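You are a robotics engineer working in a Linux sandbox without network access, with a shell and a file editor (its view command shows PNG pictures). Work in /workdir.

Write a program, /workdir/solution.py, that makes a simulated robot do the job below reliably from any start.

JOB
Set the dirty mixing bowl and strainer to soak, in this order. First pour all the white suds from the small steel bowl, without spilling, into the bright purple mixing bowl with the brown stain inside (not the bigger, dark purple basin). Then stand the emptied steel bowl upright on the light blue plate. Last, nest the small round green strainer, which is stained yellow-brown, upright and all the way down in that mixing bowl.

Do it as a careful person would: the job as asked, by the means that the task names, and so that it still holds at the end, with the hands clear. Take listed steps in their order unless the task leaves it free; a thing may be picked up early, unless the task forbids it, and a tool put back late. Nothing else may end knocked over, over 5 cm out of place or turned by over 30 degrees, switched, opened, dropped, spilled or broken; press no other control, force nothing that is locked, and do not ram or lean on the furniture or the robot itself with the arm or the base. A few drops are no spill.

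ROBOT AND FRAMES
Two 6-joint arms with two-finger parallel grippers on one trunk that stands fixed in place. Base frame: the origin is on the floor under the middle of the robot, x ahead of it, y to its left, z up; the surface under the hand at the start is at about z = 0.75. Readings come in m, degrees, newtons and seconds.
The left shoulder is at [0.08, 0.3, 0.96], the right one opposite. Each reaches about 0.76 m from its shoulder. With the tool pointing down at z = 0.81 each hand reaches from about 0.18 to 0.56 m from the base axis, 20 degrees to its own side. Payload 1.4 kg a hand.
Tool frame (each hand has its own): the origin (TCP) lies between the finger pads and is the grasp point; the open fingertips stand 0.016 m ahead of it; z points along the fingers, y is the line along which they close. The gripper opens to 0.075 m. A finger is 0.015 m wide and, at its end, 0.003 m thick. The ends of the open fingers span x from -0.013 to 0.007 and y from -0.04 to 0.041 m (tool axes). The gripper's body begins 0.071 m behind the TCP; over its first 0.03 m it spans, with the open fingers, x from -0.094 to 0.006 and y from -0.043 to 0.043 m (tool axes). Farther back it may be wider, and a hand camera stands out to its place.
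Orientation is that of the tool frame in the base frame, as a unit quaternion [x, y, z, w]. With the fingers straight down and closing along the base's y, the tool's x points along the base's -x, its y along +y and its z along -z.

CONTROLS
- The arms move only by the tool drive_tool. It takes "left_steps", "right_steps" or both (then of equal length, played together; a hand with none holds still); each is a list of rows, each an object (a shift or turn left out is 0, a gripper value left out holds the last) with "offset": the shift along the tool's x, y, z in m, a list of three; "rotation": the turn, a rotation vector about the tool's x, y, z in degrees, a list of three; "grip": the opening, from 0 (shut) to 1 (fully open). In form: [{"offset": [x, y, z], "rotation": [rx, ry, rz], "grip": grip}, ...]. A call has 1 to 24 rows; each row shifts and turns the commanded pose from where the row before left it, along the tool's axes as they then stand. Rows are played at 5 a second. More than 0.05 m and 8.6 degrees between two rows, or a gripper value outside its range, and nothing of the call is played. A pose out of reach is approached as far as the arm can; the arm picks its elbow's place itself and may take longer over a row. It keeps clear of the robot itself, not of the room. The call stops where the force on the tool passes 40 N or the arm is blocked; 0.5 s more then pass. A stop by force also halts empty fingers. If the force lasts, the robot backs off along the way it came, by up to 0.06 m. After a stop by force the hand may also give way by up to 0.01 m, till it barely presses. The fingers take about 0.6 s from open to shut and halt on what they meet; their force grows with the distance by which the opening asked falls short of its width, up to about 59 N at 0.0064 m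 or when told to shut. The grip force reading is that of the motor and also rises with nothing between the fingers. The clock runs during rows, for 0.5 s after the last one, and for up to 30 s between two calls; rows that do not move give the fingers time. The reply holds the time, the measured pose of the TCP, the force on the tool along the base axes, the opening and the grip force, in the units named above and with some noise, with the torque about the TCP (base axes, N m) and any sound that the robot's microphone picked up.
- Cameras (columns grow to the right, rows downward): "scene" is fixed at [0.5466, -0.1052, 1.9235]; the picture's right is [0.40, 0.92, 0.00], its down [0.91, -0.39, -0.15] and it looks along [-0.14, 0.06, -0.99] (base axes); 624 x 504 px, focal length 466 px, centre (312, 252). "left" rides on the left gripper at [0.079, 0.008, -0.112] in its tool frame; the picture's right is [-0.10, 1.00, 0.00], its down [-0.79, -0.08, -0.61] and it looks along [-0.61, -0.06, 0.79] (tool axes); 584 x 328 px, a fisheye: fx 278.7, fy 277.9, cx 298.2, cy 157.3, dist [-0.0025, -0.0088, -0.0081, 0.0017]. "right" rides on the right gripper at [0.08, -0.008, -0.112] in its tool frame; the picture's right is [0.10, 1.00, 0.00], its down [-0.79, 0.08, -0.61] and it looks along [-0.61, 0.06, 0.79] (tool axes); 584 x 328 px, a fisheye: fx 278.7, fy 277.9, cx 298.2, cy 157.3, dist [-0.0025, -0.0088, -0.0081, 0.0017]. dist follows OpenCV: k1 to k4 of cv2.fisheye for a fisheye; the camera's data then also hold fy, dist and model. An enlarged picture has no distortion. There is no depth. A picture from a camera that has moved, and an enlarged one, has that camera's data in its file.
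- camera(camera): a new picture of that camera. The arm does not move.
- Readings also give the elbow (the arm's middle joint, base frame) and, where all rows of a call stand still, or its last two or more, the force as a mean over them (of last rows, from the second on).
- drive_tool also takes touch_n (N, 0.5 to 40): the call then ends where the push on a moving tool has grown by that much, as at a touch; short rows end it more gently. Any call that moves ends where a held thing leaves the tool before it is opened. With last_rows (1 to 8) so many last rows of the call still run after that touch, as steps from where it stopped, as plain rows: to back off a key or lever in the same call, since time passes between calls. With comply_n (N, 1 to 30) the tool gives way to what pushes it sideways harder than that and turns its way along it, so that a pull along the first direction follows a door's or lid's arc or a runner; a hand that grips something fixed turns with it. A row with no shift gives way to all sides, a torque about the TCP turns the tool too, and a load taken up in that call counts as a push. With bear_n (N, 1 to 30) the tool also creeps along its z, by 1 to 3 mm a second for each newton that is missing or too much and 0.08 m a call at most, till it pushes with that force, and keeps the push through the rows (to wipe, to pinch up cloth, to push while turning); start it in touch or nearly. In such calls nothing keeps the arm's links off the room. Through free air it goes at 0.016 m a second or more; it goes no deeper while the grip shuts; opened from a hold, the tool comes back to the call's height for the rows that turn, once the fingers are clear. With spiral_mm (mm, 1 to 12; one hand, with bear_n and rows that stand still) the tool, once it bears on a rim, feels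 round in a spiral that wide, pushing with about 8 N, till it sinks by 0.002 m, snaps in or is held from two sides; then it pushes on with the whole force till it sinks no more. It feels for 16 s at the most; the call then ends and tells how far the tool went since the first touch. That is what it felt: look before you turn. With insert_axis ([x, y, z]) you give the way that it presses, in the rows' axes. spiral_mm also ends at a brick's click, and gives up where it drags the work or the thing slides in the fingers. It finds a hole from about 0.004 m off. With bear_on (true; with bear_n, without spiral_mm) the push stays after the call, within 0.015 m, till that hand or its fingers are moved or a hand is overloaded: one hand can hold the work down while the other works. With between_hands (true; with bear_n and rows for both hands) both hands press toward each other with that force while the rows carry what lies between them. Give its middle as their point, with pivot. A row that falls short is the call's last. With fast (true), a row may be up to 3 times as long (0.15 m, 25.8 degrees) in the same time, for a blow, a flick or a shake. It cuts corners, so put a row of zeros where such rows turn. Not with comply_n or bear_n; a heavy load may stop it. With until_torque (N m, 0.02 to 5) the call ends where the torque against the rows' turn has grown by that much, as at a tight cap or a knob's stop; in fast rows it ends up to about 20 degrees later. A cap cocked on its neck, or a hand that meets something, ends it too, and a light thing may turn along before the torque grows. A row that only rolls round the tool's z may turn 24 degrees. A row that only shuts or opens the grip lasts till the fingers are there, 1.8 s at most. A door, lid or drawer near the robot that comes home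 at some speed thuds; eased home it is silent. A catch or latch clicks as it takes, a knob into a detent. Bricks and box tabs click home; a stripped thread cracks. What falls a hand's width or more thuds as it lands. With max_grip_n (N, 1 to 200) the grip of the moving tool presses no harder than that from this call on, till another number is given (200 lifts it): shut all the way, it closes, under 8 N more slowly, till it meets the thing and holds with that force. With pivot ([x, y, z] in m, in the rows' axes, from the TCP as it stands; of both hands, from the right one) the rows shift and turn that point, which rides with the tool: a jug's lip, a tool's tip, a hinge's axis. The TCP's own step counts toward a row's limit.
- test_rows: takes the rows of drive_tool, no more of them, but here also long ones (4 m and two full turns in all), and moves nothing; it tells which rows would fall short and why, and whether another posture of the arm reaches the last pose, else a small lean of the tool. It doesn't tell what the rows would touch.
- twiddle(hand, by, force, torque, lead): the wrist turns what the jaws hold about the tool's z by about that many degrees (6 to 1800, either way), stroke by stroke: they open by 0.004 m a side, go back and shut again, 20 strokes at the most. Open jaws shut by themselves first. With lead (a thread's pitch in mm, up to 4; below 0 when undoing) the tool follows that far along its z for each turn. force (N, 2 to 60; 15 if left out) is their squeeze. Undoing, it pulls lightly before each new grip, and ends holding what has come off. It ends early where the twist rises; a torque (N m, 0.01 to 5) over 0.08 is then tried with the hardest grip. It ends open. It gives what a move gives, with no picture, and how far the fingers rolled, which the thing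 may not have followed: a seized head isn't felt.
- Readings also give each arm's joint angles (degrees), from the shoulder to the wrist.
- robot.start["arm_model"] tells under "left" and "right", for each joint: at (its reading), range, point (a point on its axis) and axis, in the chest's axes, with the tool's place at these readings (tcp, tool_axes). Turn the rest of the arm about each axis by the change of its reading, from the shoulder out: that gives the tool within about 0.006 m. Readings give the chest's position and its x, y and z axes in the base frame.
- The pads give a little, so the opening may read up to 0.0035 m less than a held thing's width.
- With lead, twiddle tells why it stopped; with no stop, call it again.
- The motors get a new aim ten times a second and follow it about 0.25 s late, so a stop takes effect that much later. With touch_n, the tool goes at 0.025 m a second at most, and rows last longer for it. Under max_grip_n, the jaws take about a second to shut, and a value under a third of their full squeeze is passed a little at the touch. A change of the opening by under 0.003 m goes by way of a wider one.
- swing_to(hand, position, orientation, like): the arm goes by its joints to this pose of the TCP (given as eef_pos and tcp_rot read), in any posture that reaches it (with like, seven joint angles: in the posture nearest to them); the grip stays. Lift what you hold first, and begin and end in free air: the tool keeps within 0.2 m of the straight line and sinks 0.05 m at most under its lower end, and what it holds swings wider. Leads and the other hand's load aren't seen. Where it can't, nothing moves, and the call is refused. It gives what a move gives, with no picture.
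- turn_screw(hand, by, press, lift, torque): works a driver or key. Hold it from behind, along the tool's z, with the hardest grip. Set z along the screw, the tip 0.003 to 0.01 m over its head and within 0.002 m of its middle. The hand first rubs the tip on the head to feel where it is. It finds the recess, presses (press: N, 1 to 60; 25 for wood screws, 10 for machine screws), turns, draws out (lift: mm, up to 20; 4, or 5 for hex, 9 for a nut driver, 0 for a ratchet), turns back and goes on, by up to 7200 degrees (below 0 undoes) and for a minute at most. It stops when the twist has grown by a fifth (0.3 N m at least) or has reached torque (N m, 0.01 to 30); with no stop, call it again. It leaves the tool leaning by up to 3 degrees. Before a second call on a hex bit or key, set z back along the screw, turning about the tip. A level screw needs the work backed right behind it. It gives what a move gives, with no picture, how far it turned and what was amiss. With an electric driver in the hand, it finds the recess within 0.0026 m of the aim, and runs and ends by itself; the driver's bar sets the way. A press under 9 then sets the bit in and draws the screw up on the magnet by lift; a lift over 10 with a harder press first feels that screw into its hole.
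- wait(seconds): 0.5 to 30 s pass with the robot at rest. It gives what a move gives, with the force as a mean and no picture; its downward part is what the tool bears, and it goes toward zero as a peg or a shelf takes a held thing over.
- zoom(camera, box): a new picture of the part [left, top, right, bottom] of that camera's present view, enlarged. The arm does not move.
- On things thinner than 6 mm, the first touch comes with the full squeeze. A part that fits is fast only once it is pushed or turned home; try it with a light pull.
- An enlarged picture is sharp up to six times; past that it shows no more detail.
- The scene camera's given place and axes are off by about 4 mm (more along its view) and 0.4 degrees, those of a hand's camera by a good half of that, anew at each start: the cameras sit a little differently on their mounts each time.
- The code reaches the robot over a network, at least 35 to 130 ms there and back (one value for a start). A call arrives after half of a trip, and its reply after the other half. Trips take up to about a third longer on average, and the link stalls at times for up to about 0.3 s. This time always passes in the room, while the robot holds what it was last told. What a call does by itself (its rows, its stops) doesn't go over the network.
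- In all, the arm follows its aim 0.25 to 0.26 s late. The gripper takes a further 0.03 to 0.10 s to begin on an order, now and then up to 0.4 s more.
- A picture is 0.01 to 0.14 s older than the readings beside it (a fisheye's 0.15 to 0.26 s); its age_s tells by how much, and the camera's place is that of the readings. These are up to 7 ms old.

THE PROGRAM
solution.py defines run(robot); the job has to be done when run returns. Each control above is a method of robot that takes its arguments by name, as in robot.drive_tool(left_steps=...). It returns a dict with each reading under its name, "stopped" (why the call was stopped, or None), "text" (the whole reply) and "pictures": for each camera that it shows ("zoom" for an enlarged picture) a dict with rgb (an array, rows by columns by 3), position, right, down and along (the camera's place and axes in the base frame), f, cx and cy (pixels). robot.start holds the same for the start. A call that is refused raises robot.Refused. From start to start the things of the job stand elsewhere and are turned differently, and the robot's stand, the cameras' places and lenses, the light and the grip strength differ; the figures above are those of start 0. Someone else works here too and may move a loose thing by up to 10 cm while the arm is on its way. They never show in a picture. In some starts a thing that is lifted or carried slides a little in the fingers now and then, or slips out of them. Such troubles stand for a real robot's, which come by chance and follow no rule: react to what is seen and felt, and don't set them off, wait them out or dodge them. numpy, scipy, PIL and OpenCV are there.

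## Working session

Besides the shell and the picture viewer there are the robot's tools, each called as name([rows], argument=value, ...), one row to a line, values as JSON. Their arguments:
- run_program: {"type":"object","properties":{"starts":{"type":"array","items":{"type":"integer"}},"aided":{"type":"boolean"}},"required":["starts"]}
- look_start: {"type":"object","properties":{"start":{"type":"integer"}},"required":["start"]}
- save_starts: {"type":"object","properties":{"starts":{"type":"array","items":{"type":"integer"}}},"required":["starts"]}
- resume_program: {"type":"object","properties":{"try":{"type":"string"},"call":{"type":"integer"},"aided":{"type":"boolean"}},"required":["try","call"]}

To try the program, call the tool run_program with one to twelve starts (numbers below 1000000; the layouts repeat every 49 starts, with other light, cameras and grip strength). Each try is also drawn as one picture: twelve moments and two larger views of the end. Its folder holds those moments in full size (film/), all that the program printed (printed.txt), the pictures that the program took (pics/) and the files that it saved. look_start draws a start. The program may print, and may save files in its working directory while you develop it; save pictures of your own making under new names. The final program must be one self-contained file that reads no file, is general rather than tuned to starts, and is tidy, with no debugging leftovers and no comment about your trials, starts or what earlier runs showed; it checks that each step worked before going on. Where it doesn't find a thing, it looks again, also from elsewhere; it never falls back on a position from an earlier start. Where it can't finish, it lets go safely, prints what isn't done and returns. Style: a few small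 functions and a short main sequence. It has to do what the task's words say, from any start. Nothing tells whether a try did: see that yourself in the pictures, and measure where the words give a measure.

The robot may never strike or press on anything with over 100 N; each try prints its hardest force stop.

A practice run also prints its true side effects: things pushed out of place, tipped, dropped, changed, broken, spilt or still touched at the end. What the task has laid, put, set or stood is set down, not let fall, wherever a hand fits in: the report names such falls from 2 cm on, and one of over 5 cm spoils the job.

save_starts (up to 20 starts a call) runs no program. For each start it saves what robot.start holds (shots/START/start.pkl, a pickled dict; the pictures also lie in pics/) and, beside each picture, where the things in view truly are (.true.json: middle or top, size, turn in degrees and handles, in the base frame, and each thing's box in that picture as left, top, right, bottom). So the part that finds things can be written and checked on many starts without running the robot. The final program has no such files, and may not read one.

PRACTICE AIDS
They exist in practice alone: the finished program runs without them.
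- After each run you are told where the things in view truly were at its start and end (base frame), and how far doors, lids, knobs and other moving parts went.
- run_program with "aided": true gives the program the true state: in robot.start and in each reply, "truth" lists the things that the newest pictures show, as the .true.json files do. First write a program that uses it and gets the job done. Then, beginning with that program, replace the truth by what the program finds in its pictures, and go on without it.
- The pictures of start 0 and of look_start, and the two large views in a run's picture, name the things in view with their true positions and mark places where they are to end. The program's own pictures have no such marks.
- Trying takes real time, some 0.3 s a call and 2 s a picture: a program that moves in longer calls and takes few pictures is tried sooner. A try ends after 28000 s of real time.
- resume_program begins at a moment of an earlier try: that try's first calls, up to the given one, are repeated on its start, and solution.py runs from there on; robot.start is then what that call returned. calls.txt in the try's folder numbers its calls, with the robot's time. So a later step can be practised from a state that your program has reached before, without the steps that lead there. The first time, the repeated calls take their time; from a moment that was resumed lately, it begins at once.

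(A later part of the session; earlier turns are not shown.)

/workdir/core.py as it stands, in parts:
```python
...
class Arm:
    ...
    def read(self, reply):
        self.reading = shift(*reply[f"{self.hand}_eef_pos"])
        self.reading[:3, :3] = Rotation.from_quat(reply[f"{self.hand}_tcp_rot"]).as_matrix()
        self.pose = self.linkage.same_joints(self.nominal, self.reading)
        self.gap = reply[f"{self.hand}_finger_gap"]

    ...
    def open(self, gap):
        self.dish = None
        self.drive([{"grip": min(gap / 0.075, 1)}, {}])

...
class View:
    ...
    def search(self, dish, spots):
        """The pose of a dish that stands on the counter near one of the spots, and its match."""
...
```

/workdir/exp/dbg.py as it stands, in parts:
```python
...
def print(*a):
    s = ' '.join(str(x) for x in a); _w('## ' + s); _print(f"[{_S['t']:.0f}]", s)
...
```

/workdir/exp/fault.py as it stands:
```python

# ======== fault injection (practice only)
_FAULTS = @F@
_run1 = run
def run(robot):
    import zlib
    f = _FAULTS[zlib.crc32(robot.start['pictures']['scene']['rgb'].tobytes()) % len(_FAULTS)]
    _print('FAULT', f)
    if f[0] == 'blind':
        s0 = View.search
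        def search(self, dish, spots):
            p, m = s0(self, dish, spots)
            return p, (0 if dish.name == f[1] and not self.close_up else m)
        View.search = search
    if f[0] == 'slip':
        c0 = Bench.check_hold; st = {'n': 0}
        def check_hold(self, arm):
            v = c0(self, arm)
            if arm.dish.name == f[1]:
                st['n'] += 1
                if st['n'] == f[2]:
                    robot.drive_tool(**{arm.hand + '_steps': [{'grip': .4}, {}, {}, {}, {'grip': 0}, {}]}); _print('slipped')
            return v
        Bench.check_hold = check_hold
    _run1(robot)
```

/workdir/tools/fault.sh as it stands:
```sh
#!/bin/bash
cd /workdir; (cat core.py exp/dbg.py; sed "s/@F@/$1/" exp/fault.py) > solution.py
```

```bash
cd /workdir && cut -c1-260 runs/030_start21/trace.txt | head -150
```

```text
  0    0.0     search/search steel bowl 0.73 [ 0.371 -0.301]
  0    0.0     search/search mixing bowl 0.96 [ 0.446 -0.042]
  0    0.0     search/search plate 0.64 [0.493 0.242]
  0    0.0     search/search strainer 0.96 [0.673 0.072]
  2    2.9 raise_hands/rise l n=8 p=[0.395 0.301 0.929] q=[ 0 25 85 70  0  0] g=0.075 F=2 lag=[2 0 6]/[ 0 -1  0] 
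  4    5.1 raise_hands/rise r n=8 p=[ 0.395 -0.301  0.929] q=[ 0 25 85 70  0  0] g=0.075 F=2 lag=[2 0 6]/[ 0 -1  0] 
  6    8.5 pour_suds/survey/park/travel l n=14 p=[0.268 0.3   1.075] q=[  0 -59 133  43   1   0] g=0.075 F=2 lag=[ 0  0 -1]/[0 0 0] 
  8   11.9 pour_suds/survey/park/travel r n=14 p=[ 0.268 -0.3    1.074] q=[  0 -58 132  43   0   0] g=0.075 F=2 lag=[0 0 0]/[0 0 0] 
  9   11.9     pour_suds/survey/search/search steel bowl 0.84 [ 0.371 -0.302]
  9   11.9     pour_suds/survey/search/search mixing bowl 0.96 [ 0.446 -0.041]
  9   11.9     pour_suds/survey/search/search plate 0.81 [0.493 0.241]
  9   11.9     pour_suds/survey/search/search strainer 0.96 [0.673 0.072]
 11   15.4 pour_suds/survey/park/travel l n=11 p=[0.195 0.457 1.071] q=[ 49 -58 133  43   1  -1] g=0.075 F=2 lag=[ 1  3 -3]/[0 0 0] 
 13   18.2 pour_suds/survey/park/travel r n=11 p=[ 0.193 -0.459  1.07 ] q=[-51 -58 133  43   1   0] g=0.075 F=3 lag=[ 2  0 -1]/[0 0 0] 
 14   18.2     pour_suds/survey/search/search steel bowl 0.84 [ 0.371 -0.302]
 14   18.2     pour_suds/survey/search/search mixing bowl 0.96 [ 0.446 -0.042]
 14   18.2     pour_suds/survey/search/search plate 0.82 [0.493 0.241]
 14   18.2     pour_suds/survey/search/search strainer 0.96 [0.673 0.072]
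 16   22.1 pour_suds/survey/park/travel l n=11 p=[0.026 0.507 1.067] q=[ 99 -58 133  43   0   0] g=0.075 F=2 lag=[-1  2  0]/[0 0 0] 
 18   24.9 pour_suds/survey/park/travel r n=11 p=[ 0.028 -0.504  1.069] q=[-97 -58 133  43  -2   1] g=0.075 F=1 lag=[-3 -2  1]/[0 0 0] 
 19   24.9     pour_suds/survey/search/search steel bowl 0.83 [ 0.371 -0.302]
 19   24.9     pour_suds/survey/search/search mixing bowl 0.96 [ 0.446 -0.042]
 19   24.9     pour_suds/survey/search/search plate 0.81 [0.493 0.241]
 19   24.9     pour_suds/survey/search/search strainer 0.96 [0.673 0.072]
 21   29.4 pour_suds/survey/travel l n=15 p=[0.158 0.475 1.014] q=[ 61 -11 106  79   0   0] g=0.075 F=2 lag=[1 2 1]/[0 1 0] 
 22   29.4     pour_suds/survey/search/search strainer 0.16 [0.417 0.292]
 24   32.3 pour_suds/survey/travel l n=10 p=[0.248 0.369 1.014] q=[ 20  -9 105  80   0   0] g=0.075 F=1 lag=[2 1 2]/[0 0 0] 
 25   32.3     pour_suds/survey/search/search strainer 0.44 [0.649 0.123]
 27   35.8 pour_suds/survey/park/travel l n=13 p=[0.269 0.3   1.072] q=[ -1 -58 132  43   1   0] g=0.075 F=2 lag=[ 1  0 -1]/[ 0 -1  0] 
 29   37.1 pour_suds/take/open r n=2 p=[ 0.028 -0.505  1.069] q=[-97 -58 133  43  -3   1] g=0.0449 F=2 lag=[-2 -2  0]/[0 0 0] 
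 30   42.5 pour_suds/take r n=24 p=[ 0.357 -0.386  0.86 ] q=[-29  11 123  34  33 -41] g=0.0449 F=3 lag=[4 1 0]/[ 0 -1  1] 
 31   43.4 pour_suds/take r n=2 p=[ 0.361 -0.373  0.852] q=[-26  13 123  34  34 -42] g=0.0449 F=3 lag=[3 1 0]/[ 0 -1  1] 
 32   43.4     pour_suds/take/check_unmoved/search/search steel bowl 0.84 [ 0.371 -0.302]
 32   43.4     pour_suds/take/check_unmoved/search/search mixing bowl 0.97 [ 0.446 -0.042]
 32   43.4     pour_suds/take/check_unmoved/search/search plate 0.81 [0.493 0.241]
 32   43.4     pour_suds/take/check_unmoved/search/search strainer 0.95 [0.673 0.072]
 33   43.4     #7 sight steel bowl 0.87 d=[4. 6. 6.] dn=[-0. -2.] n=[-0. -2.] tcp r=77 z=50
 33   43.4     calibrated right [ 0.2 -1.5 -1.5] n=[0.1 0.1] dz=2
 34   46.5 pour_suds/take/pinch/move r n=8 p=[ 0.383 -0.356  0.819] q=[-23  20 124  24  35 -38] g=0.0449 F=2 lag=[ 0  2 -3]/[0 0 0] 
 35   47.7 pour_suds/take/pinch/move r n=3 p=[ 0.381 -0.354  0.815] q=[-23  20 124  23  35 -38] g=0.0449 F=1 lag=[-1  2 -3]/[1 1 0] 
 36   47.7     #8 sight steel bowl 0.76 d=[-0. -1. -1.] dn=[0. 1.] n=[0. 1.] tcp r=56 z=14
 37   49.6 pour_suds/take/pinch/move r n=6 p=[ 0.393 -0.339  0.788] q=[-19  25 125  15  34 -34] g=0.0449 F=2 lag=[-2  2 -4]/[0 1 0] 
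 38   49.6     #9 sight steel bowl 0.74 d=[ 2.  2. -1.] dn=[-0. -0.] n=[-0.  1.] tcp r=47 z=-12
 39   51.1 pour_suds/take/pinch r n=3 p=[ 0.393 -0.339  0.788] q=[-19  25 125  15  34 -34] g=0.0449 F=1 lag=[-2  2 -4]/[0 1 0] 
 40   52.4 pour_suds/take/pinch/shut r n=2 p=[ 0.391 -0.339  0.786] q=[-19  26 125  15  34 -34] g=0.005 F=2 lag=[ 0  1 -3]/[0 0 0] steel=[0.375, -0.296, 0.775]/3 
 42   54.6 pour_suds/take/rise r n=7 p=[ 0.385 -0.338  0.82 ] q=[-19  20 123  24  34 -34] g=0.005 F=4 lag=[6 1 9]/[ 0 -1  0] steel=[0.369, -0.296, 0.808]/3 
 43   54.6     #10 check_hold steel bowl 0.71 d=[-3.  3. -2.] dn=[ 3. -3.] n=[ 0. -4.] tcp r=50 z=-10
 45   57.6 pour_suds/take/rise r n=11 p=[ 0.386 -0.339  0.903] q=[-19  11 113  44  34 -34] g=0.002 F=4 lag=[ 3  1 10]/[ 0 -1  0] steel=[0.366, -0.292, 0.868]/4 
 46   57.6     #11 check_hold steel bowl 0.72 d=[  2.  -4. -21.] dn=[-4.  5.] n=[4. 2.] tcp r=49 z=8
 48   63.3 pour_suds/bring_to_pour r n=24 p=[ 0.528 -0.116  0.945] q=[ 13  44  55  60  33 -25] g=0.002 F=13 lag=[2 4 4]/[ 1 -1  0] steel=[0.492, -0.078, 0.909]/2 
 49   63.3     #12 check_hold steel bowl 0.64 d=[-2. -0. -1.] dn=[-1. -0.] n=[-2.  2.] tcp r=51 z=8
 50   63.3     pour_suds/line_up/check_unmoved/search/search mixing bowl 0.78 [ 0.447 -0.042]
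 50   63.3     pour_suds/line_up/check_unmoved/search/search plate 0.80 [0.493 0.241]
 50   63.3     pour_suds/line_up/check_unmoved/search/search strainer 0.96 [0.673 0.072]
 50   63.3     #13 line_up steel bowl 0.81 d=[-6. -6.  0.] dn=[-0. -0.] n=[-2.  2.] tcp r=8 z=-0
 52   65.6 pour_suds/bring_to_pour r n=5 p=[ 0.525 -0.124  0.928] q=[ 12  39  68  49  32 -15] g=0.002 F=5 lag=[ 1  2 11]/[ 1 -1 -1] steel=[0.493, -0.077, 0.894]/1 
 53   65.6     #14 check_hold steel bowl 0.67 d=[-2.  2. -1.] dn=[-1. -1.] n=[-1.  0.] tcp r=53 z=9
 54   65.6     pour_suds/check_unmoved/search/search mixing bowl 0.79 [ 0.447 -0.042]
 54   65.6     pour_suds/check_unmoved/search/search plate 0.81 [0.493 0.241]
 54   65.6     pour_suds/check_unmoved/search/search strainer 0.96 [0.673 0.072]
 55   71.7 pour_suds r n=24 p=[ 0.499 -0.1    0.967] q=[ 31  22  89  31 -14 -20] g=0.0018 F=5 lag=[ 2  2 11]/[ 0 -2  0] steel=[0.491, -0.082, 0.909]/42 
 56   73.2 pour_suds r n=5 p=[ 0.494 -0.095  0.968] q=[ 34  21  92  28 -20 -22] g=0.0018 F=4 lag=[ 2  2 12]/[ 0 -2  0] steel=[0.49, -0.08, 0.909]/47 
 57   78.2 pour_suds r n=22 p=[ 0.449 -0.028  0.979] q=[ 56  32 110 -33 -69 -65] g=0.0017 F=2 lag=[-2  1 -2]/[-1  0  0] steel=[0.474, -0.053, 0.935]/98 
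 58   80.8 pour_suds wait steel=[0.474, -0.053, 0.935]/97
 59   80.8     #16 check_hold steel bowl 0.74 d=[-0.  2. -0.] dn=[3. 0.] n=[-37.  43.] tcp r=53 z=12
 60   85.4 pour_suds r n=20 p=[ 0.519 -0.129  0.936] q=[ 12  37  71  48  30 -15] g=0.0017 F=12 lag=[ 2  2 -2]/[1 0 0] steel=[0.489, -0.082, 0.902]/1 
 61   85.4     suds_are_poured/survey/search/search mixing bowl 0.78 [ 0.446 -0.042]
 61   85.4     suds_are_poured/survey/search/search plate 0.81 [0.493 0.241]
 61   85.4     suds_are_poured/survey/search/search strainer 0.96 [0.673 0.072]
 62   85.4     rests_on/survey/search/search mixing bowl 0.79 [ 0.446 -0.042]
 62   85.4     rests_on/survey/search/search plate 0.80 [0.493 0.241]
 62   85.4     rests_on/survey/search/search strainer 0.96 [0.673 0.072]
 64   89.1 stand_on_plate/hand_over/travel r n=9 p=[ 0.45  -0.056  0.977] q=[29 18 90 37  2 30] g=0.0017 F=5 lag=[0 3 6]/[ 1 -1  0] steel=[0.449, -0.002, 0.944]/2 
 65   89.1     #19 check_hold steel bowl 0.82 d=[-0. -2.  1.] dn=[-1.  0.] n=[2. 1.] tcp r=54 z=10
 66   90.4 stand_on_plate/hand_over/open l n=2 p=[0.269 0.3   1.071] q=[ -1 -58 133  43   1   0] g=0.04 F=1 lag=[1 0 1]/[ 0 -1  0] 
 68   93.6 stand_on_plate/hand_over/travel l n=13 p=[0.408 0.062 1.013] q=[-32   8  93  43   4 -38] g=0.04 F=4 lag=[ 1 -1  0]/[0 0 0] 
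 69   93.6     #20 sight steel bowl 0.81 d=[-2.  5.  1.] dn=[1. 1.] n=[ 2. -0.] tcp r=78 z=45
 70   95.7 stand_on_plate/hand_over/pinch/move l n=7 p=[0.431 0.053 0.981] q=[-32  15  91  40   5 -38] g=0.04 F=4 lag=[ 4  0 -1]/[0 0 0] 
 71   96.8 stand_on_plate/hand_over/pinch/move l n=3 p=[0.434 0.055 0.98 ] q=[-31  16  91  40   5 -38] g=0.04 F=5 lag=[ 3 -1  0]/[0 0 0] 
 72   96.8     #21 sight steel bowl 0.74 d=[-1. -0.  1.] dn=[-0. -0.] n=[ 2. -0.] tcp r=57 z=13
 73   98.7 stand_on_plate/hand_over/pinch/move l n=6 p=[0.452 0.046 0.954] q=[-31  20  91  35   4 -37] g=0.04 F=4 lag=[ 3  0 -2]/[0 0 0] 
 74   99.9 stand_on_plate/hand_over/pinch/move l n=3 p=[0.454 0.046 0.955] q=[-31  20  91  35   4 -37] g=0.04 F=2 lag=[ 0  1 -5]/[0 0 0] 
 75  101.0 stand_on_plate/hand_over/pinch/move l n=3 p=[0.452 0.047 0.951] q=[-31  20  92  34   4 -37] g=0.04 F=1 lag=[ 0  2 -3]/[0 0 0] 
 76  101.0     #22 sight steel bowl 0.72 d=[-1.  2. -1.] dn=[0. 0.] n=[ 2. -0.] tcp r=45 z=-15
 77  102.3 stand_on_plate/hand_over/pinch l n=3 p=[0.452 0.047 0.951] q=[-31  20  92  34   4 -37] g=0.04 F=2 lag=[ 0  2 -3]/[0 1 0] 
 78  103.5 stand_on_plate/hand_over/pinch/shut l n=2 p=[0.451 0.044 0.951] q=[-31  20  92  34   3 -36] g=0.0048 F=1 lag=[ 1  4 -4]/[1 1 2] steel=[0.448, -0.001, 0.943]/2 
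 79  105.1 stand_on_plate/hand_over/open r n=2 p=[ 0.45  -0.056  0.976] q=[29 18 90 37  1 30] g=0.0297 F=1 lag=[0 4 8]/[ 1 -1 -1] steel=[0.45, 0.0, 0.943]/3 
 80  107.4 stand_on_plate/hand_over r n=9 p=[ 0.415 -0.074  1.033] q=[29  9 88 47  1 30] g=0.0297 F=2 lag=[-2  2  7]/[ 1 -1  0] steel=[0.45, 0.0, 0.942]/3 
 82  110.6 stand_on_plate/hand_over/park/travel r n=13 p=[ 0.267 -0.298  1.074] q=[  1 -59 132  44  -1   2] g=0.0297 F=3 lag=[-1 -1 -2]/[0 0 0] 
 83  110.6     #23 check_hold steel bowl 0.72 d=[ -2. -12.  -4.] dn=[ 1. -0.] n=[2. 1.] tcp r=49 z=-10
 85  113.8 stand_on_plate/set_down/travel l n=12 p=[0.51  0.292 0.857] q=[  7  40  80  48 -33  42] g=0.0043 F=4 lag=[ 1 -1 -2]/[-1  0  0] steel=[0.482, 0.258, 0.848]/3 
 86  113.8     #24 check_hold steel bowl 0.79 d=[1. 5. 2.] dn=[ 0. -1.] n=[ 1. -2.] tcp r=49 z=-11
 87  113.8     stand_on_plate/set_down/line_up/check_unmoved/search/search mixing bowl 0.97 [ 0.446 -0.042]
 87  113.8     stand_on_plate/set_down/line_up/check_unmoved/search/search plate 0.71 [0.493 0.241]
 87  113.8     stand_on_plate/set_down/line_up/check_unmoved/search/search strainer 0.95 [0.673 0.072]
 87  113.8     #25 line_up steel bowl 0.80 d=[-4.  4. -0.] dn=[-0.  0.] n=[ 1. -2.] tcp r=6 z=0
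 87  113.8     #24 sight plate 0.36 d=[ 3.  7. -6.] dn=[ 2. -0.] n=[ 2. -0.] tcp r=23 z=91
 88  117.3 stand_on_plate/set_down/move l n=9 p=[0.528 0.29  0.816] q=[  7  47  78  42 -33  37] g=0.0043 F=4 lag=[ 1  0 -3]/[-1  1  0] steel=[0.502, 0.256, 0.809]/1 
 89  117.3     #26 check_hold steel bowl 0.78 d=[ 0. -0. -0.] dn=[-0. -0.] n=[ 2. -0.] tcp r=49 z=-11
 89  117.3     #26 sight plate 0.39 d=[ 0. -1.  1.] dn=[-0. -0.] n=[ 2. -1.] tcp r=0 z=52
 90  119.2 stand_on_plate/set_down/move l n=5 p=[0.53  0.291 0.801] q=[  7  49  79  39 -33  37] g=0.0043 F=1 lag=[-2 -1 -6]/[-1  1  0] steel=[0.504, 0.256, 0.794]/1 
 91  120.3 stand_on_plate/set_down/move l n=3 p=[0.526 0.29  0.796] q=[  7  49  81  38 -33  37] g=0.0043 F=2 lag=[ 0 -1 -3]/[-1  1  0] steel=[0.5, 0.255, 0.788]/1 
 92  120.3     #27 check_hold steel bowl 0.77 d=[-4. -3. -1.] dn=[1. 0.] n=[2. 0.] tcp r=53 z=-9
 93  121.9 stand_on_plate/set_down/move l n=4 p=[0.528 0.292 0.788] q=[  7  51  78  40 -33  40] g=0.0043 F=6 lag=[ 1  0 -2]/[0 0 0] steel=[0.501, 0.258, 0.78]/1 
 94  121.9     #28 check_hold steel bowl 0.72 d=[-2. -1. -1.] dn=[0. 0.] n=[2. 0.] tcp r=55 z=-8
 95  123.2 stand_on_plate/set_down/let_go/open l n=2 p=[0.528 0.292 0.789] q=[  7  51  78  41 -33  40] g=0.0253 F=5 lag=[ 1  0 -3]/[0 0 0] steel=[0.501, 0.259, 0.777]/0 
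 96  125.5 stand_on_plate/set_down/let_go l n=9 p=[0.517 0.31  0.819] q=[ 10  48  75  49 -34  43] g=0.0253 F=3 lag=[ 4  1 10]/[ 0 -1  0] 
 98  127.8 stand_on_plate/set_down/rise l n=8 p=[0.517 0.31  0.869] q=[ 10  45  69  59 -34  43] g=0.0253 F=2 lag=[ 2  1 10]/[ 0 -1  0] 
100  131.6 rests_on/survey/park/travel l n=16 p=[0.266 0.3   1.074] q=[  1 -59 133  43  -1   0] g=0.0253 F=3 lag=[1 2 0]/[0 0 0] 
101  131.6     rests_on/survey/search/search steel bowl 1.00 [0.496 0.251]
101  131.6     rests_on/survey/search/search mixing bowl 0.97 [ 0.446 -0.042]
101  131.6     rests_on/survey/search/search plate 0.81 [0.493 0.241]
101  131.6     rests_on/survey/search/search strainer 0.96 [0.673 0.072]
102  131.6     rests_on/survey/search/search steel bowl 1.00 [0.497 0.251]
102  131.6     rests_on/survey/search/search mixing bowl 0.97 [ 0.446 -0.042]
102  131.6     rests_on/survey/search/search plate 0.81 [0.493 0.241]
102  131.6     rests_on/survey/search/search strainer 0.96 [0.673 0.072]
104  136.7 rests_on/survey/park/travel l n=11 p=[0.193 0.46  1.067] q=[ 51 -59 134  43  -1   0] g=0.0253 F=4 lag=[2 2 2]/[0 0 0] 
106  139.5 rests_on/survey/park/travel r n=11 p=[ 0.193 -0.461  1.07 ] q=[-52 -58 133  43   2  -1] g=0.0297 F=3 lag=[ 1  0 -1]/[0 0 0] 
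107  139.5     rests_on/survey/search/search steel bowl 1.00 [0.497 0.251]
107  139.5     rests_on/survey/search/search mixing bowl 0.97 [ 0.446 -0.042]
107  139.5     rests_on/survey/search/search plate 0.81 [0.493 0.242]
107  139.5     rests_on/survey/search/search strainer 0.96 [0.673 0.072]
109  143.5 rests_on/survey/park/travel l n=11 p=[0.026 0.505 1.07 ] q=[ 99 -58 133  43   1  -1] g=0.0253 F=3 lag=[-1  2  2]/[0 0 0] 
111  146.3 rests_on/survey/park/travel r n=11 p=[ 0.025 -0.504  1.067] q=[-99 -58 133  43  -1   0] g=0.0297 F=4 lag=[ 0 -2  2]/[-1  0  0] 
112  146.3     rests_on/survey/search/search steel bowl 0.99 [0.497 0.251]
112  146.3     rests_on/survey/search/search mixing bowl 0.97 [ 0.446 -0.042]
112  146.3     rests_on/survey/search/search plate 0.81 [0.493 0.241]
112  146.3     rests_on/survey/search/search strainer 0.96 [0.673 0.072]
114  151.0 rests_on/survey/travel l n=15 p=[0.159 0.474 1.015] q=[ 60 -10 105  80   0   0] g=0.0253 F=4 lag=[1 2 2]/[0 0 0] 
115  151.0     rests_on/survey/search/search strainer 0.14 [0.405 0.301]
117  154.0 rests_on/survey/travel l n=10 p=[0.249 0.37  1.014] q=[ 20 -10 105  80   0   0] g=0.0253 F=2 lag=[1 1 2]/[0 0 0] 
118  154.0     rests_on/survey/search/search strainer 0.53 [0.651 0.119]
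120  157.7 rests_on/survey/park/travel l n=13 p=[0.269 0.302 1.072] q=[  0 -57 132  44   0   0] g=0.0253 F=3 lag=[ 1 -1  0]/[0 0 0] 
122  159.0 nest_strainer/take/open l n=2 p=[0.268 0.301 1.072] q=[  0 -58 132  44   0   0] g=0.0454 F=2 lag=[1 0 0]/[0 0 0] 
123  163.0 nest_strainer/take l n=17 p=[0.555 0.165 0.906] q=[-13  35  79  40   7 -71] g=0.0454 F=11 lag=[ 0 -1 -2]/[0 0 0] 
124  163.0     nest_strainer/take/check_unmoved/search/search steel bowl 0.59 [0.495 0.249]
124  163.0     nest_strainer/take/check_unmoved/search/search mixing bowl 0.97 [ 0.446 -0.042]
124  163.0     nest_strainer/take/check_unmoved/search/search plate 0.38 [0.494 0.242]
124  163.0     nest_strainer/take/check_unmoved/search/search strainer 0.96 [0.673 0.072]
125  163.0     #36 sight strainer 0.61 d=[ 33. -33.  -3.] dn=[ 0. -0.] n=[ 0. -0.] tcp r=151 z=74
125  163.0     calibrated left [-0.3 -0.3  0. ] n=[-0.3  0.1] dz=-1
126  168.2 nest_strainer/take/pinch/move l n=17 p=[0.6   0.13  0.861] q=[-16  50  64  40   8 -74] g=0.0454 F=7 lag=[-1  0 -4]/[0 1 0] str=[0.681, 0.135, 0.792]/0 
127  169.3 nest_strainer/take/pinch/move l n=3 p=[0.598 0.131 0.859] q=[-16  50  63  42   8 -74] g=0.0454 F=6 lag=[-1  0 -5]/[0 1 0] 
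128  169.3     #37 sight strainer 0.08 d=[ 6. -2.  5.] dn=[-0.  0.] n=[-1.  1.] tcp r=103 z=24
128  169.3 ## Mishap: the hand does not see the strainer where it should be
129  170.5 back_off/open l n=2 p=[0.598 0.131 0.859] q=[-16  50  63  42   8 -74] g=0.0454 F=6 lag=[-1  0 -5]/[0 1 0] 
131  172.5 back_off l n=7 p=[0.578 0.13  0.891] q=[-16  45  65  46   8 -74] g=0.0454 F=5 lag=[-3  0  8]/[0 0 0] 
133  174.6 back_off/rise l n=7 p=[0.575 0.13  0.926] q=[-16  44  58  54   8 -74] g=0.0454 F=3 lag=[ 0  0 13]/[ 0 -1  0] 
135  178.8 rests_on/survey/park/travel l n=18 p=[0.264 0.297 1.076] q=[ -2 -59 132  44   2  -1] g=0.0454 F=2 lag=[1 0 1]/[0 0 0] 
```

View /workdir/runs/030_start21/film.png

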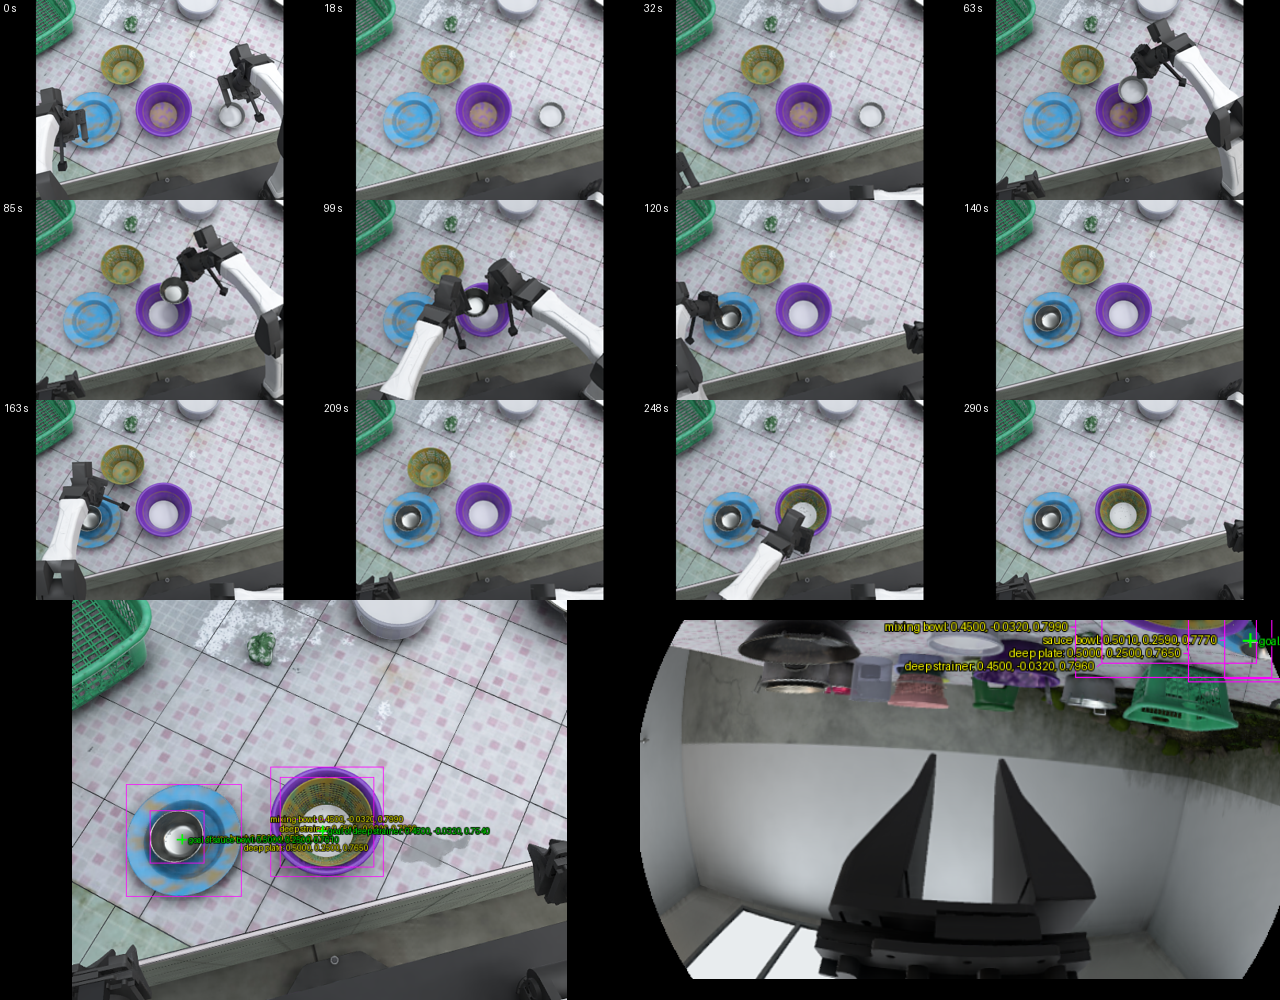

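```bash
cd /workdir && ls runs/030_start21 runs/030_start21/pics | head -40; cat runs/030_start21/calls.txt | sed -n 38,50p | cut -c1-400; for r in runs/*_start21; do echo $r; grep -E "pour_suds/take/(pinch/shut|rise)|check_hold steel" $r/trace.txt | head -5 | cut -c1-200; done; cat tools/ov.py
```

```text
runs/030_start21:
calls.txt
film
film.png
log.pkl
pics
printed.txt
solution.py
trace.txt

runs/030_start21/pics:
000_left.json
000_left.png
000_right.json
000_right.png
000_scene.json
000_scene.png
011_scene.json
011_scene.png
017_scene.json
017_scene.png
023_scene.json
023_scene.png
026_left.json
026_left.png
030_left.json
030_left.png
038_scene.json
038_scene.png
039_right.json
039_right.png
042_right.json
042_right.png
045_right.json
045_right.png
050_right.json
050_right.png
054_right.json
054_right.png
058_right.json
38 49.7 s camera
39 51.1 s drive_tool
40 52.4 s drive_tool
41 52.7 s test_rows
42 54.6 s drive_tool
43 54.7 s camera
44 54.8 s test_rows
45 57.6 s drive_tool
46 57.6 s camera
47 57.8 s test_rows
48 63.3 s drive_tool
49 63.3 s camera
50 63.4 s camera
runs/013_start21
 23   28.0 pour_suds/take/pinch/shut r n=2 p=[ 0.396 -0.339  0.784] q=[-19  28 120  21  35 -40] g=0.0043 F=1 steel=[0.376, -0.3, 0.775]/3 
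 25   29.8 pour_suds/take/rise r n=6 p=[ 0.392 -0.339  0.811] q=[-19  24 119  28  34 -40] g=0.0043 F=4 steel=[0.372, -0.299, 0.802]/3 
 26   29.8     #7 check_hold steel bowl 0.65 d=[-2.  5.  1.] dn=[ 4. -5.] n=[ 0. -6.] tcp r=49 z=-12
 28   32.8 pour_suds/take/rise r n=11 p=[ 0.393 -0.341  0.904] q=[-19  15 107  49  34 -41] g=0.0043 F=4 steel=[0.372, -0.3, 0.894]/3 
 29   32.8     #8 check_hold steel bowl 0.65 d=[-1. -1. -1.] dn=[-1.  1.] n=[ 1. -5.] tcp r=50 z=-11
runs/029_start21
 43   56.7 pour_suds/take/pinch/shut r n=2 p=[ 0.393 -0.341  0.785] q=[-19  26 124  16  34 -34] g=0.005 F=1 lag=[ 0 -2 -1]/[0 0 0] steel=[0.377, -0.298, 0.775]/3 
 45   58.8 pour_suds/take/rise r n=7 p=[ 0.388 -0.342  0.82 ] q=[-19  21 122  25  33 -34] g=0.005 F=4 lag=[5 0 8]/[ 0 -1  0] steel=[0.372, -0.3, 0.809]/2 
 46   58.8     #11 check_hold steel bowl 0.72 d=[-4.  4. -1.] dn=[ 3. -3.] n=[ 1. -4.] tcp r=50 z=-10
 48   61.8 pour_suds/take/rise r n=11 p=[ 0.388 -0.342  0.905] q=[-19  12 112  45  33 -34] g=0.005 F=3 lag=[3 0 8]/[ 0 -1  0] steel=[0.371, -0.3, 0.894]/2 
 49   61.8     #12 check_hold steel bowl 0.68 d=[-0.  1. -1.] dn=[-1. -0.] n=[ 1. -3.] tcp r=51 z=-10
runs/030_start21
 40   52.4 pour_suds/take/pinch/shut r n=2 p=[ 0.391 -0.339  0.786] q=[-19  26 125  15  34 -34] g=0.005 F=2 lag=[ 0  1 -3]/[0 0 0] steel=[0.375, -0.296, 0.775]/3 
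 42   54.6 pour_suds/take/rise r n=7 p=[ 0.385 -0.338  0.82 ] q=[-19  20 123  24  34 -34] g=0.005 F=4 lag=[6 1 9]/[ 0 -1  0] steel=[0.369, -0.296, 0.808]/3 
 43   54.6     #10 check_hold steel bowl 0.71 d=[-3.  3. -2.] dn=[ 3. -3.] n=[ 0. -4.] tcp r=50 z=-10
 45   57.6 pour_suds/take/rise r n=11 p=[ 0.386 -0.339  0.903] q=[-19  11 113  44  34 -34] g=0.002 F=4 lag=[ 3  1 10]/[ 0 -1  0] steel=[0.366, -0.292, 0.868]/4 
 46   57.6     #11 check_hold steel bowl 0.72 d=[  2.  -4. -21.] dn=[-4.  5.] n=[4. 2.] tcp r=49 z=8
"""ov.py run out idx... : overlay of logged fits (guess yellow, fit red)"""
import sys, pickle, numpy as np, cv2
sys.path.insert(0, '/workdir')
import core as c
from PIL import Image
D = {d.name: d for d in (c.STEEL, c.MIXING, c.PLATE, c.STRAINER)}
def draw(e, label=''):
    v = c.View(e['pic']); im = np.ascontiguousarray(e['pic']['rgb'].copy())
    for f in e['fits']:
        for P, col in ((f['guess'], (255, 255, 0)), (f['pose'], (255, 0, 0))):
            u, w = v.pixels(c.carried(P, c.RING * D[f['dish']].radius))
            for a, b in zip(u, w):
                if abs(a) < 2000 and abs(b) < 2000: cv2.circle(im, (int(a), int(b)), 1, col, -1)
    cv2.putText(im, label + ' ' + ' '.join(f"{f['dish'][:5]} {f['match']:.2f}" for f in e['fits']), (4, 14), 0, 0.5, (0, 255, 0), 1)
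    return im
def sheet(ims, out, cols=2):
    H = max(i.shape[0] for i in ims); W = max(i.shape[1] for i in ims)
    rows = -(-len(ims) // cols); S = np.zeros((rows * H, cols * W, 3), np.uint8)
    for k, i in enumerate(ims): S[k // cols * H:k // cols * H + i.shape[0], k % cols * W:k % cols * W + i.shape[1]] = i
    Image.fromarray(S).save(out)
if __name__ == '__main__':
    ims = []
    for a in sys.argv[2:]:
        if not a.isdigit(): run = a; L = pickle.load(open(f'/workdir/runs/{run}/log.pkl', 'rb'))
        else: ims.append(draw(L[int(a)], f'{run} #{a}'))
    sheet(ims, f'/workdir/view/{sys.argv[1]}.png', 2 if len(ims) < 7 else 3)
```

```bash
cd /workdir && python3 - <<'E'
import glob,re
for run in sorted(glob.glob('runs/*')):
    try: T=open(run+'/trace.txt').read().split('\n')
    except: continue
    last=''
    for l in T:
        if ' n=' in l and ' p=' in l: last=l
        m=re.search(r'check_hold (steel bowl|strainer) (\S+) d=\[(.*?)\] dn=\[(.*?)\].*tcp r=(\S+) z=(\S+)',l)
        if m:
            d=[float(x) for x in m.group(3).split()]
            if abs(d[2])>=6 and float(m.group(2))>.35 and 'park' not in last:
                g=re.search(r'g=(\S+)',last).group(1)
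                print(run[5:], m.group(1)[:5], m.group(2), d, m.group(4), 'z',m.group(6), last.split()[1], last.split()[2], 'g',g)
E
```

```text
009_start1 steel 0.71 [-2.0, 7.0, -6.0] -1.  1. z -5 27.6 pour_suds/take/rise g 0.0029
009_start12 strai 0.71 [1.0, -6.0, -10.0] -0. -4. z 8 107.3 nest_strainer/take/rise g 0.0021
009_start9 strai 0.65 [-3.0, -1.0, -6.0] 0. 0. z 7 128.4 nest_strainer/set_down g 0.0021
012_start13 steel 0.76 [-2.0, -1.0, -7.0] -1. -4. z -4 26.8 pour_suds/take/rise g 0.0026
012_start2 steel 0.67 [-1.0, -2.0, -9.0] -2. -6. z 0 38.8 pour_suds g 0.0024
012_start2 strai 0.67 [-2.0, 0.0, -7.0] -0.  0. z 2 140.7 nest_strainer/set_down/travel g 0.0022
013_start2 strai 0.62 [-3.0, 3.0, -11.0] -1. -2. z 5 181.6 nest_strainer/set_down/travel g 0.0022
013_start27 strai 0.51 [-1.0, -2.0, -6.0] -1.  1. z 2 141.3 nest_strainer/set_down/travel g 0.0021
013_start29 strai 0.55 [-3.0, -1.0, -6.0] -0.  1. z 1 149.1 nest_strainer/take/rise g 0.0035
014_start45 strai 0.46 [-0.0, 1.0, -7.0] -1.  1. z 2 121.2 nest_strainer/set_down/travel g 0.002
015_start42 steel 0.72 [0.0, 1.0, -6.0]  2. -2. z 5 56.8 pour_suds g 0.0019
016_start45 steel 0.68 [-2.0, -2.0, -6.0] -1.  2. z -6 50.1 pour_suds g 0.0044
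022_start110 strai 0.53 [-3.0, -8.0, -18.0] -3. -4. z 9 110.9 nest_strainer/take/rise g 0.0023
022_start159 strai 0.55 [-5.0, 3.0, -16.0] -2.  0. z 8 119.7 nest_strainer/take/rise g 0.0019
022_start61 strai 0.62 [-3.0, -2.0, -11.0] -1.  3. z 5 191.2 nest_strainer/take/rise g 0.0034
022_start90 strai 0.61 [-3.0, 2.0, -6.0]  0. -2. z 3 120.4 nest_strainer/set_down/move g 0.0019
028_start105 strai 0.52 [2.0, 8.0, 6.0] 1. 1. z -9 142.6 nest_strainer/take/rise g 0.0032
028_start110 steel 0.75 [-1.0, 5.0, -6.0] -1. -4. z -5 68.5 stand_on_plate/set_down/travel g 0.0023
028_start128 strai 0.53 [7.0, -4.0, 10.0] 1. 0. z -13 158.8 nest_strainer/take/rise g 0.0041
028_start132 strai 0.54 [5.0, 5.0, 8.0]  1. -2. z -11 147.5 nest_strainer/take/rise g 0.0039
028_start177 strai 0.57 [5.0, 1.0, 12.0]  2. -5. z -13 196.2 nest_strainer/take/rise g 0.0027
028_start208 strai 0.64 [3.0, -2.0, 9.0] 1. 3. z -12 136.6 nest_strainer/take/rise g 0.0033
028_start257 strai 0.62 [4.0, -1.0, 9.0]  1. -1. z -12 128.9 nest_strainer/take/rise g 0.0031
028_start61 strai 0.65 [3.0, 1.0, 6.0] 1. 3. z -9 145.2 nest_strainer/take/rise g 0.0035
028_start78 strai 0.36 [6.0, 0.0, 13.0]  3. -3. z -14 142.4 nest_strainer/take/rise g 0.0025
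029_start0 strai 0.49 [6.0, 1.0, 9.0]  1. -0. z -12 209.6 nest_strainer/take/rise g 0.0025
029_start0 strai 0.68 [-2.0, -1.0, -7.0] -1.  0. z -6 224.4 nest_strainer/set_down/move g 0.0022
029_start0 strai 0.52 [-1.0, 9.0, -19.0] -15.   1. z -8 290.2 nest_strainer/take/rise g 0.0109
029_start13 strai 0.57 [0.0, 8.0, -20.0] -15.   2. z -8 268.0 nest_strainer/take/rise g 0.0117
029_start21 strai 0.51 [-2.0, 12.0, -11.0] -11.   3. z -10 327.5 nest_strainer/take/rise g 0.009
029_start4 strai 0.54 [-1.0, 5.0, -13.0] -12.   3. z -10 453.7 nest_strainer/take/rise g 0.011
030_start0 strai 0.47 [6.0, -0.0, 7.0] 1. 1. z -10 208.6 nest_strainer/take/rise g 0.0022
030_start0 strai 0.56 [-3.0, 1.0, -8.0] -0. -3. z -4 214.7 nest_strainer/set_down/travel g 0.002
030_start21 steel 0.72 [2.0, -4.0, -21.0] -4.  5. z 8 57.6 pour_suds/take/rise g 0.002
030_start4 strai 0.55 [-3.0, 4.0, -17.0] -13.   2. z -7 211.4 nest_strainer/take/rise g 0.011
```

```bash
cd /workdir && python3 tools/ov.py s21 030_start21 9 10 11 12 && ls runs/030_start21/film
```

```text
00_0s.png
01_18s.png
02_32s.png
03_63s.png
04_85s.png
05_99s.png
06_120s.png
07_140s.png
08_163s.png
09_209s.png
10_248s.png
11_290s.png
```

View /workdir/view/s21.png

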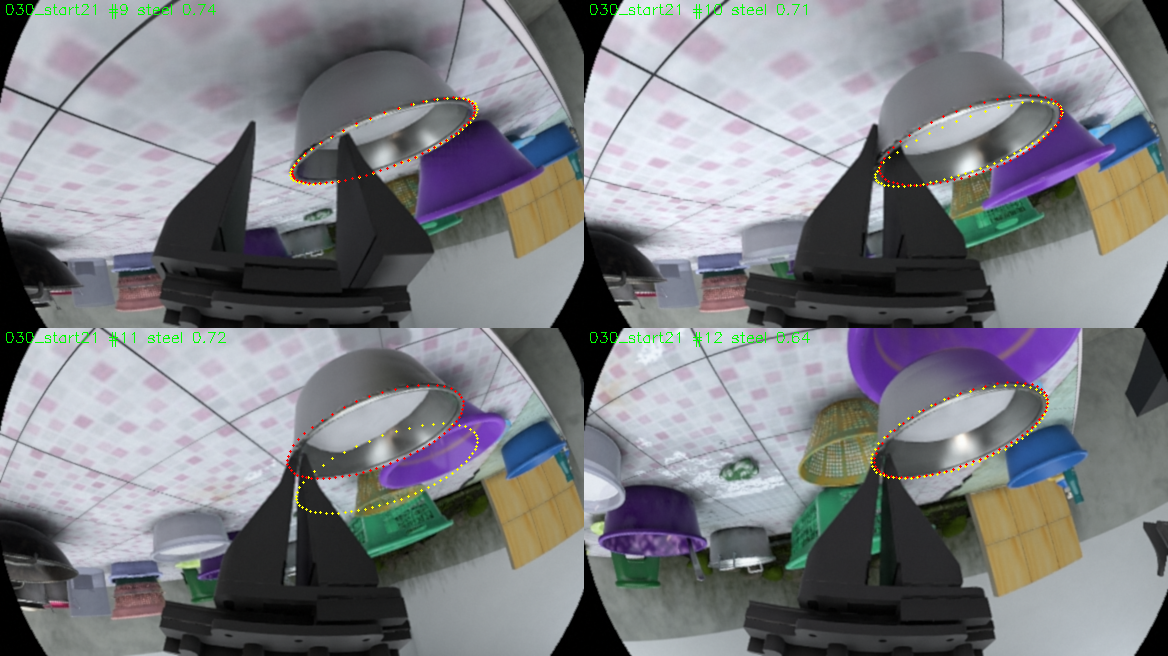

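```bash
cd /workdir && python3 - <<'E'
import glob,re,numpy as np
S=[];R=[]
for run in sorted(glob.glob('runs/*')):
    if int(run[5:8])<12: continue
    try: T=open(run+'/trace.txt').read().split('\n')
    except: continue
    z={'steel':[],'strai':[]}
    for l in T:
        m=re.search(r'check_hold (steel|strai)\S* ?\S*? (\d\.\d\d) .* tcp r=\S+ z=(\S+)',l)
        if m and float(m.group(2))>.35: z[m.group(1)].append(int(m.group(3)))
    if z['steel']: S.append((max(z['steel']),run[5:],z['steel']))
    if z['strai']: R.append((max(z['strai']),run[5:],z['strai']))
for L in (S,R):
    print(len(L), np.unique([x[0] for x in L],return_counts=True))
    for x in sorted(L)[::-1][:14]: print(x)
E
```

```text
99 (array([-16, -15, -14, -13, -12, -11, -10,  -9,  -8,  -7,  -6,  -5,  -4,
        -3,  -2,  -1,   0,   3,   5,  12]), array([ 1,  2,  3,  3,  5,  6,  5, 10, 13, 16, 14,  6,  2,  3,  2,  2,  2,
        1,  2,  1]))
(12, '030_start21', [-10, 8, 8, 9, 12, 10, -10, -11, -11, -9, -8])
(5, '015_start42', [-10, -6, -3, -2, 5, 5, -12, -12, -12, -11, -11])
(5, '012_start2', [-7, -7, 0, 1, 5, 4, -6, -5, -5, -5, -5])
(3, '012_start13', [-4, -2, 1, 1, 3, 2, -7, -6, -5, -6, -6])
(0, '028_start78', [-10, -10, -8, -7, -3, 0, -15, -13, -13, -13, -13])
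(0, '012_start17', [-7, -5, -6, -4, -1, -2, 0, -2, -2])
(-1, '012_start18', [-7, -6, -4, -3, -1, -3, -3, -3, -4, -3, -2, -2, -1, -1, -2, -1, -2])
(-1, '012_start15', [-9, -10, -10, -7, -3, -6, -3, -2, -2, -2, -1])
(-2, '012_start19', [-6, -7, -6, -4, -2, -3, -5, -6, -6, -6, -6])
(-2, '012_start14', [-5, -6, -5, -4, -4, -5, -4, -2, -2, -2, -2])
(-3, '028_start110', [-14, -15, -12, -13, -10, -5, -6, -3, -3])
(-3, '015_start30', [-8, -6, -6, -6, -3, -3, -15, -12, -12, -11, -12, -12, -12, -11])
(-3, '014_start40', [-9, -7, -7, -7, -3, -6, -18, -16, -16, -16, -16])
(-4, '030_start0', [-9, -6, -6, -6, -4, -6, -14, -14, -14, -14, -14])
97 (array([-14, -13, -12, -10,  -9,  -8,  -7,  -6,  -5,  -4,  -3,  -2,  -1,
         0,   1,   2,   3,   5,   7,  12]), array([ 1,  2,  1,  1,  3,  1,  1,  5,  7,  8, 15, 19, 15,  2,  3,  4,  3,
        2,  2,  2]))
(12, '022_start159', [8, 10, 11, 12, 12, 11, 11])
(12, '022_start110', [9, 9, 11, 11, 10, 12, 12])
(7, '022_start61', [5, 6, 6, 5, 6, 7, 6])
(7, '013_start2', [-5, -4, 5, 6, 7, 7, 5])
(5, '014_start45', [-4, -3, 2, 3, 5, 4, 4])
(5, '012_start41', [1, 1, 3, 2, 3, 5, 3])
(3, '030_start21', [-5, -4, 2, 2, 3, 3, 3])
(3, '022_start90', [-5, -5, -4, -3, 3, 3])
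(3, '013_start29', [1, 2, 2, 3, 2, 3, 3])
(2, '029_start4', [-2, -1, 2, 0, 0, 0, 0, -1, -10, -11, -12, -10])
(2, '013_start27', [-4, -3, 2, 1, 1, 1, 2])
(2, '012_start2', [-3, -4, 2, 2, 2, 2, 2])
(2, '012_start14', [-3, -3, -1, 2, 2, 1, 1])
(1, '022_start54', [0, 0, -1, 0, 1, 0, 0])
```

```bash
cd /workdir && tools/fault.sh "[('slip','strainer',1),('slip','strainer',2),('slip','strainer',3),('slip','steel bowl',1),('slip','steel bowl',7),('slip','steel bowl',8)]"; tail -25 solution.py | head -5
```

```text
# ======== fault injection (practice only)
_FAULTS = [('slip','strainer',1),('slip','strainer',2),('slip','strainer',3),('slip','steel bowl',1),('slip','steel bowl',7),('slip','steel bowl',8)]
_run1 = run
def run(robot):
```

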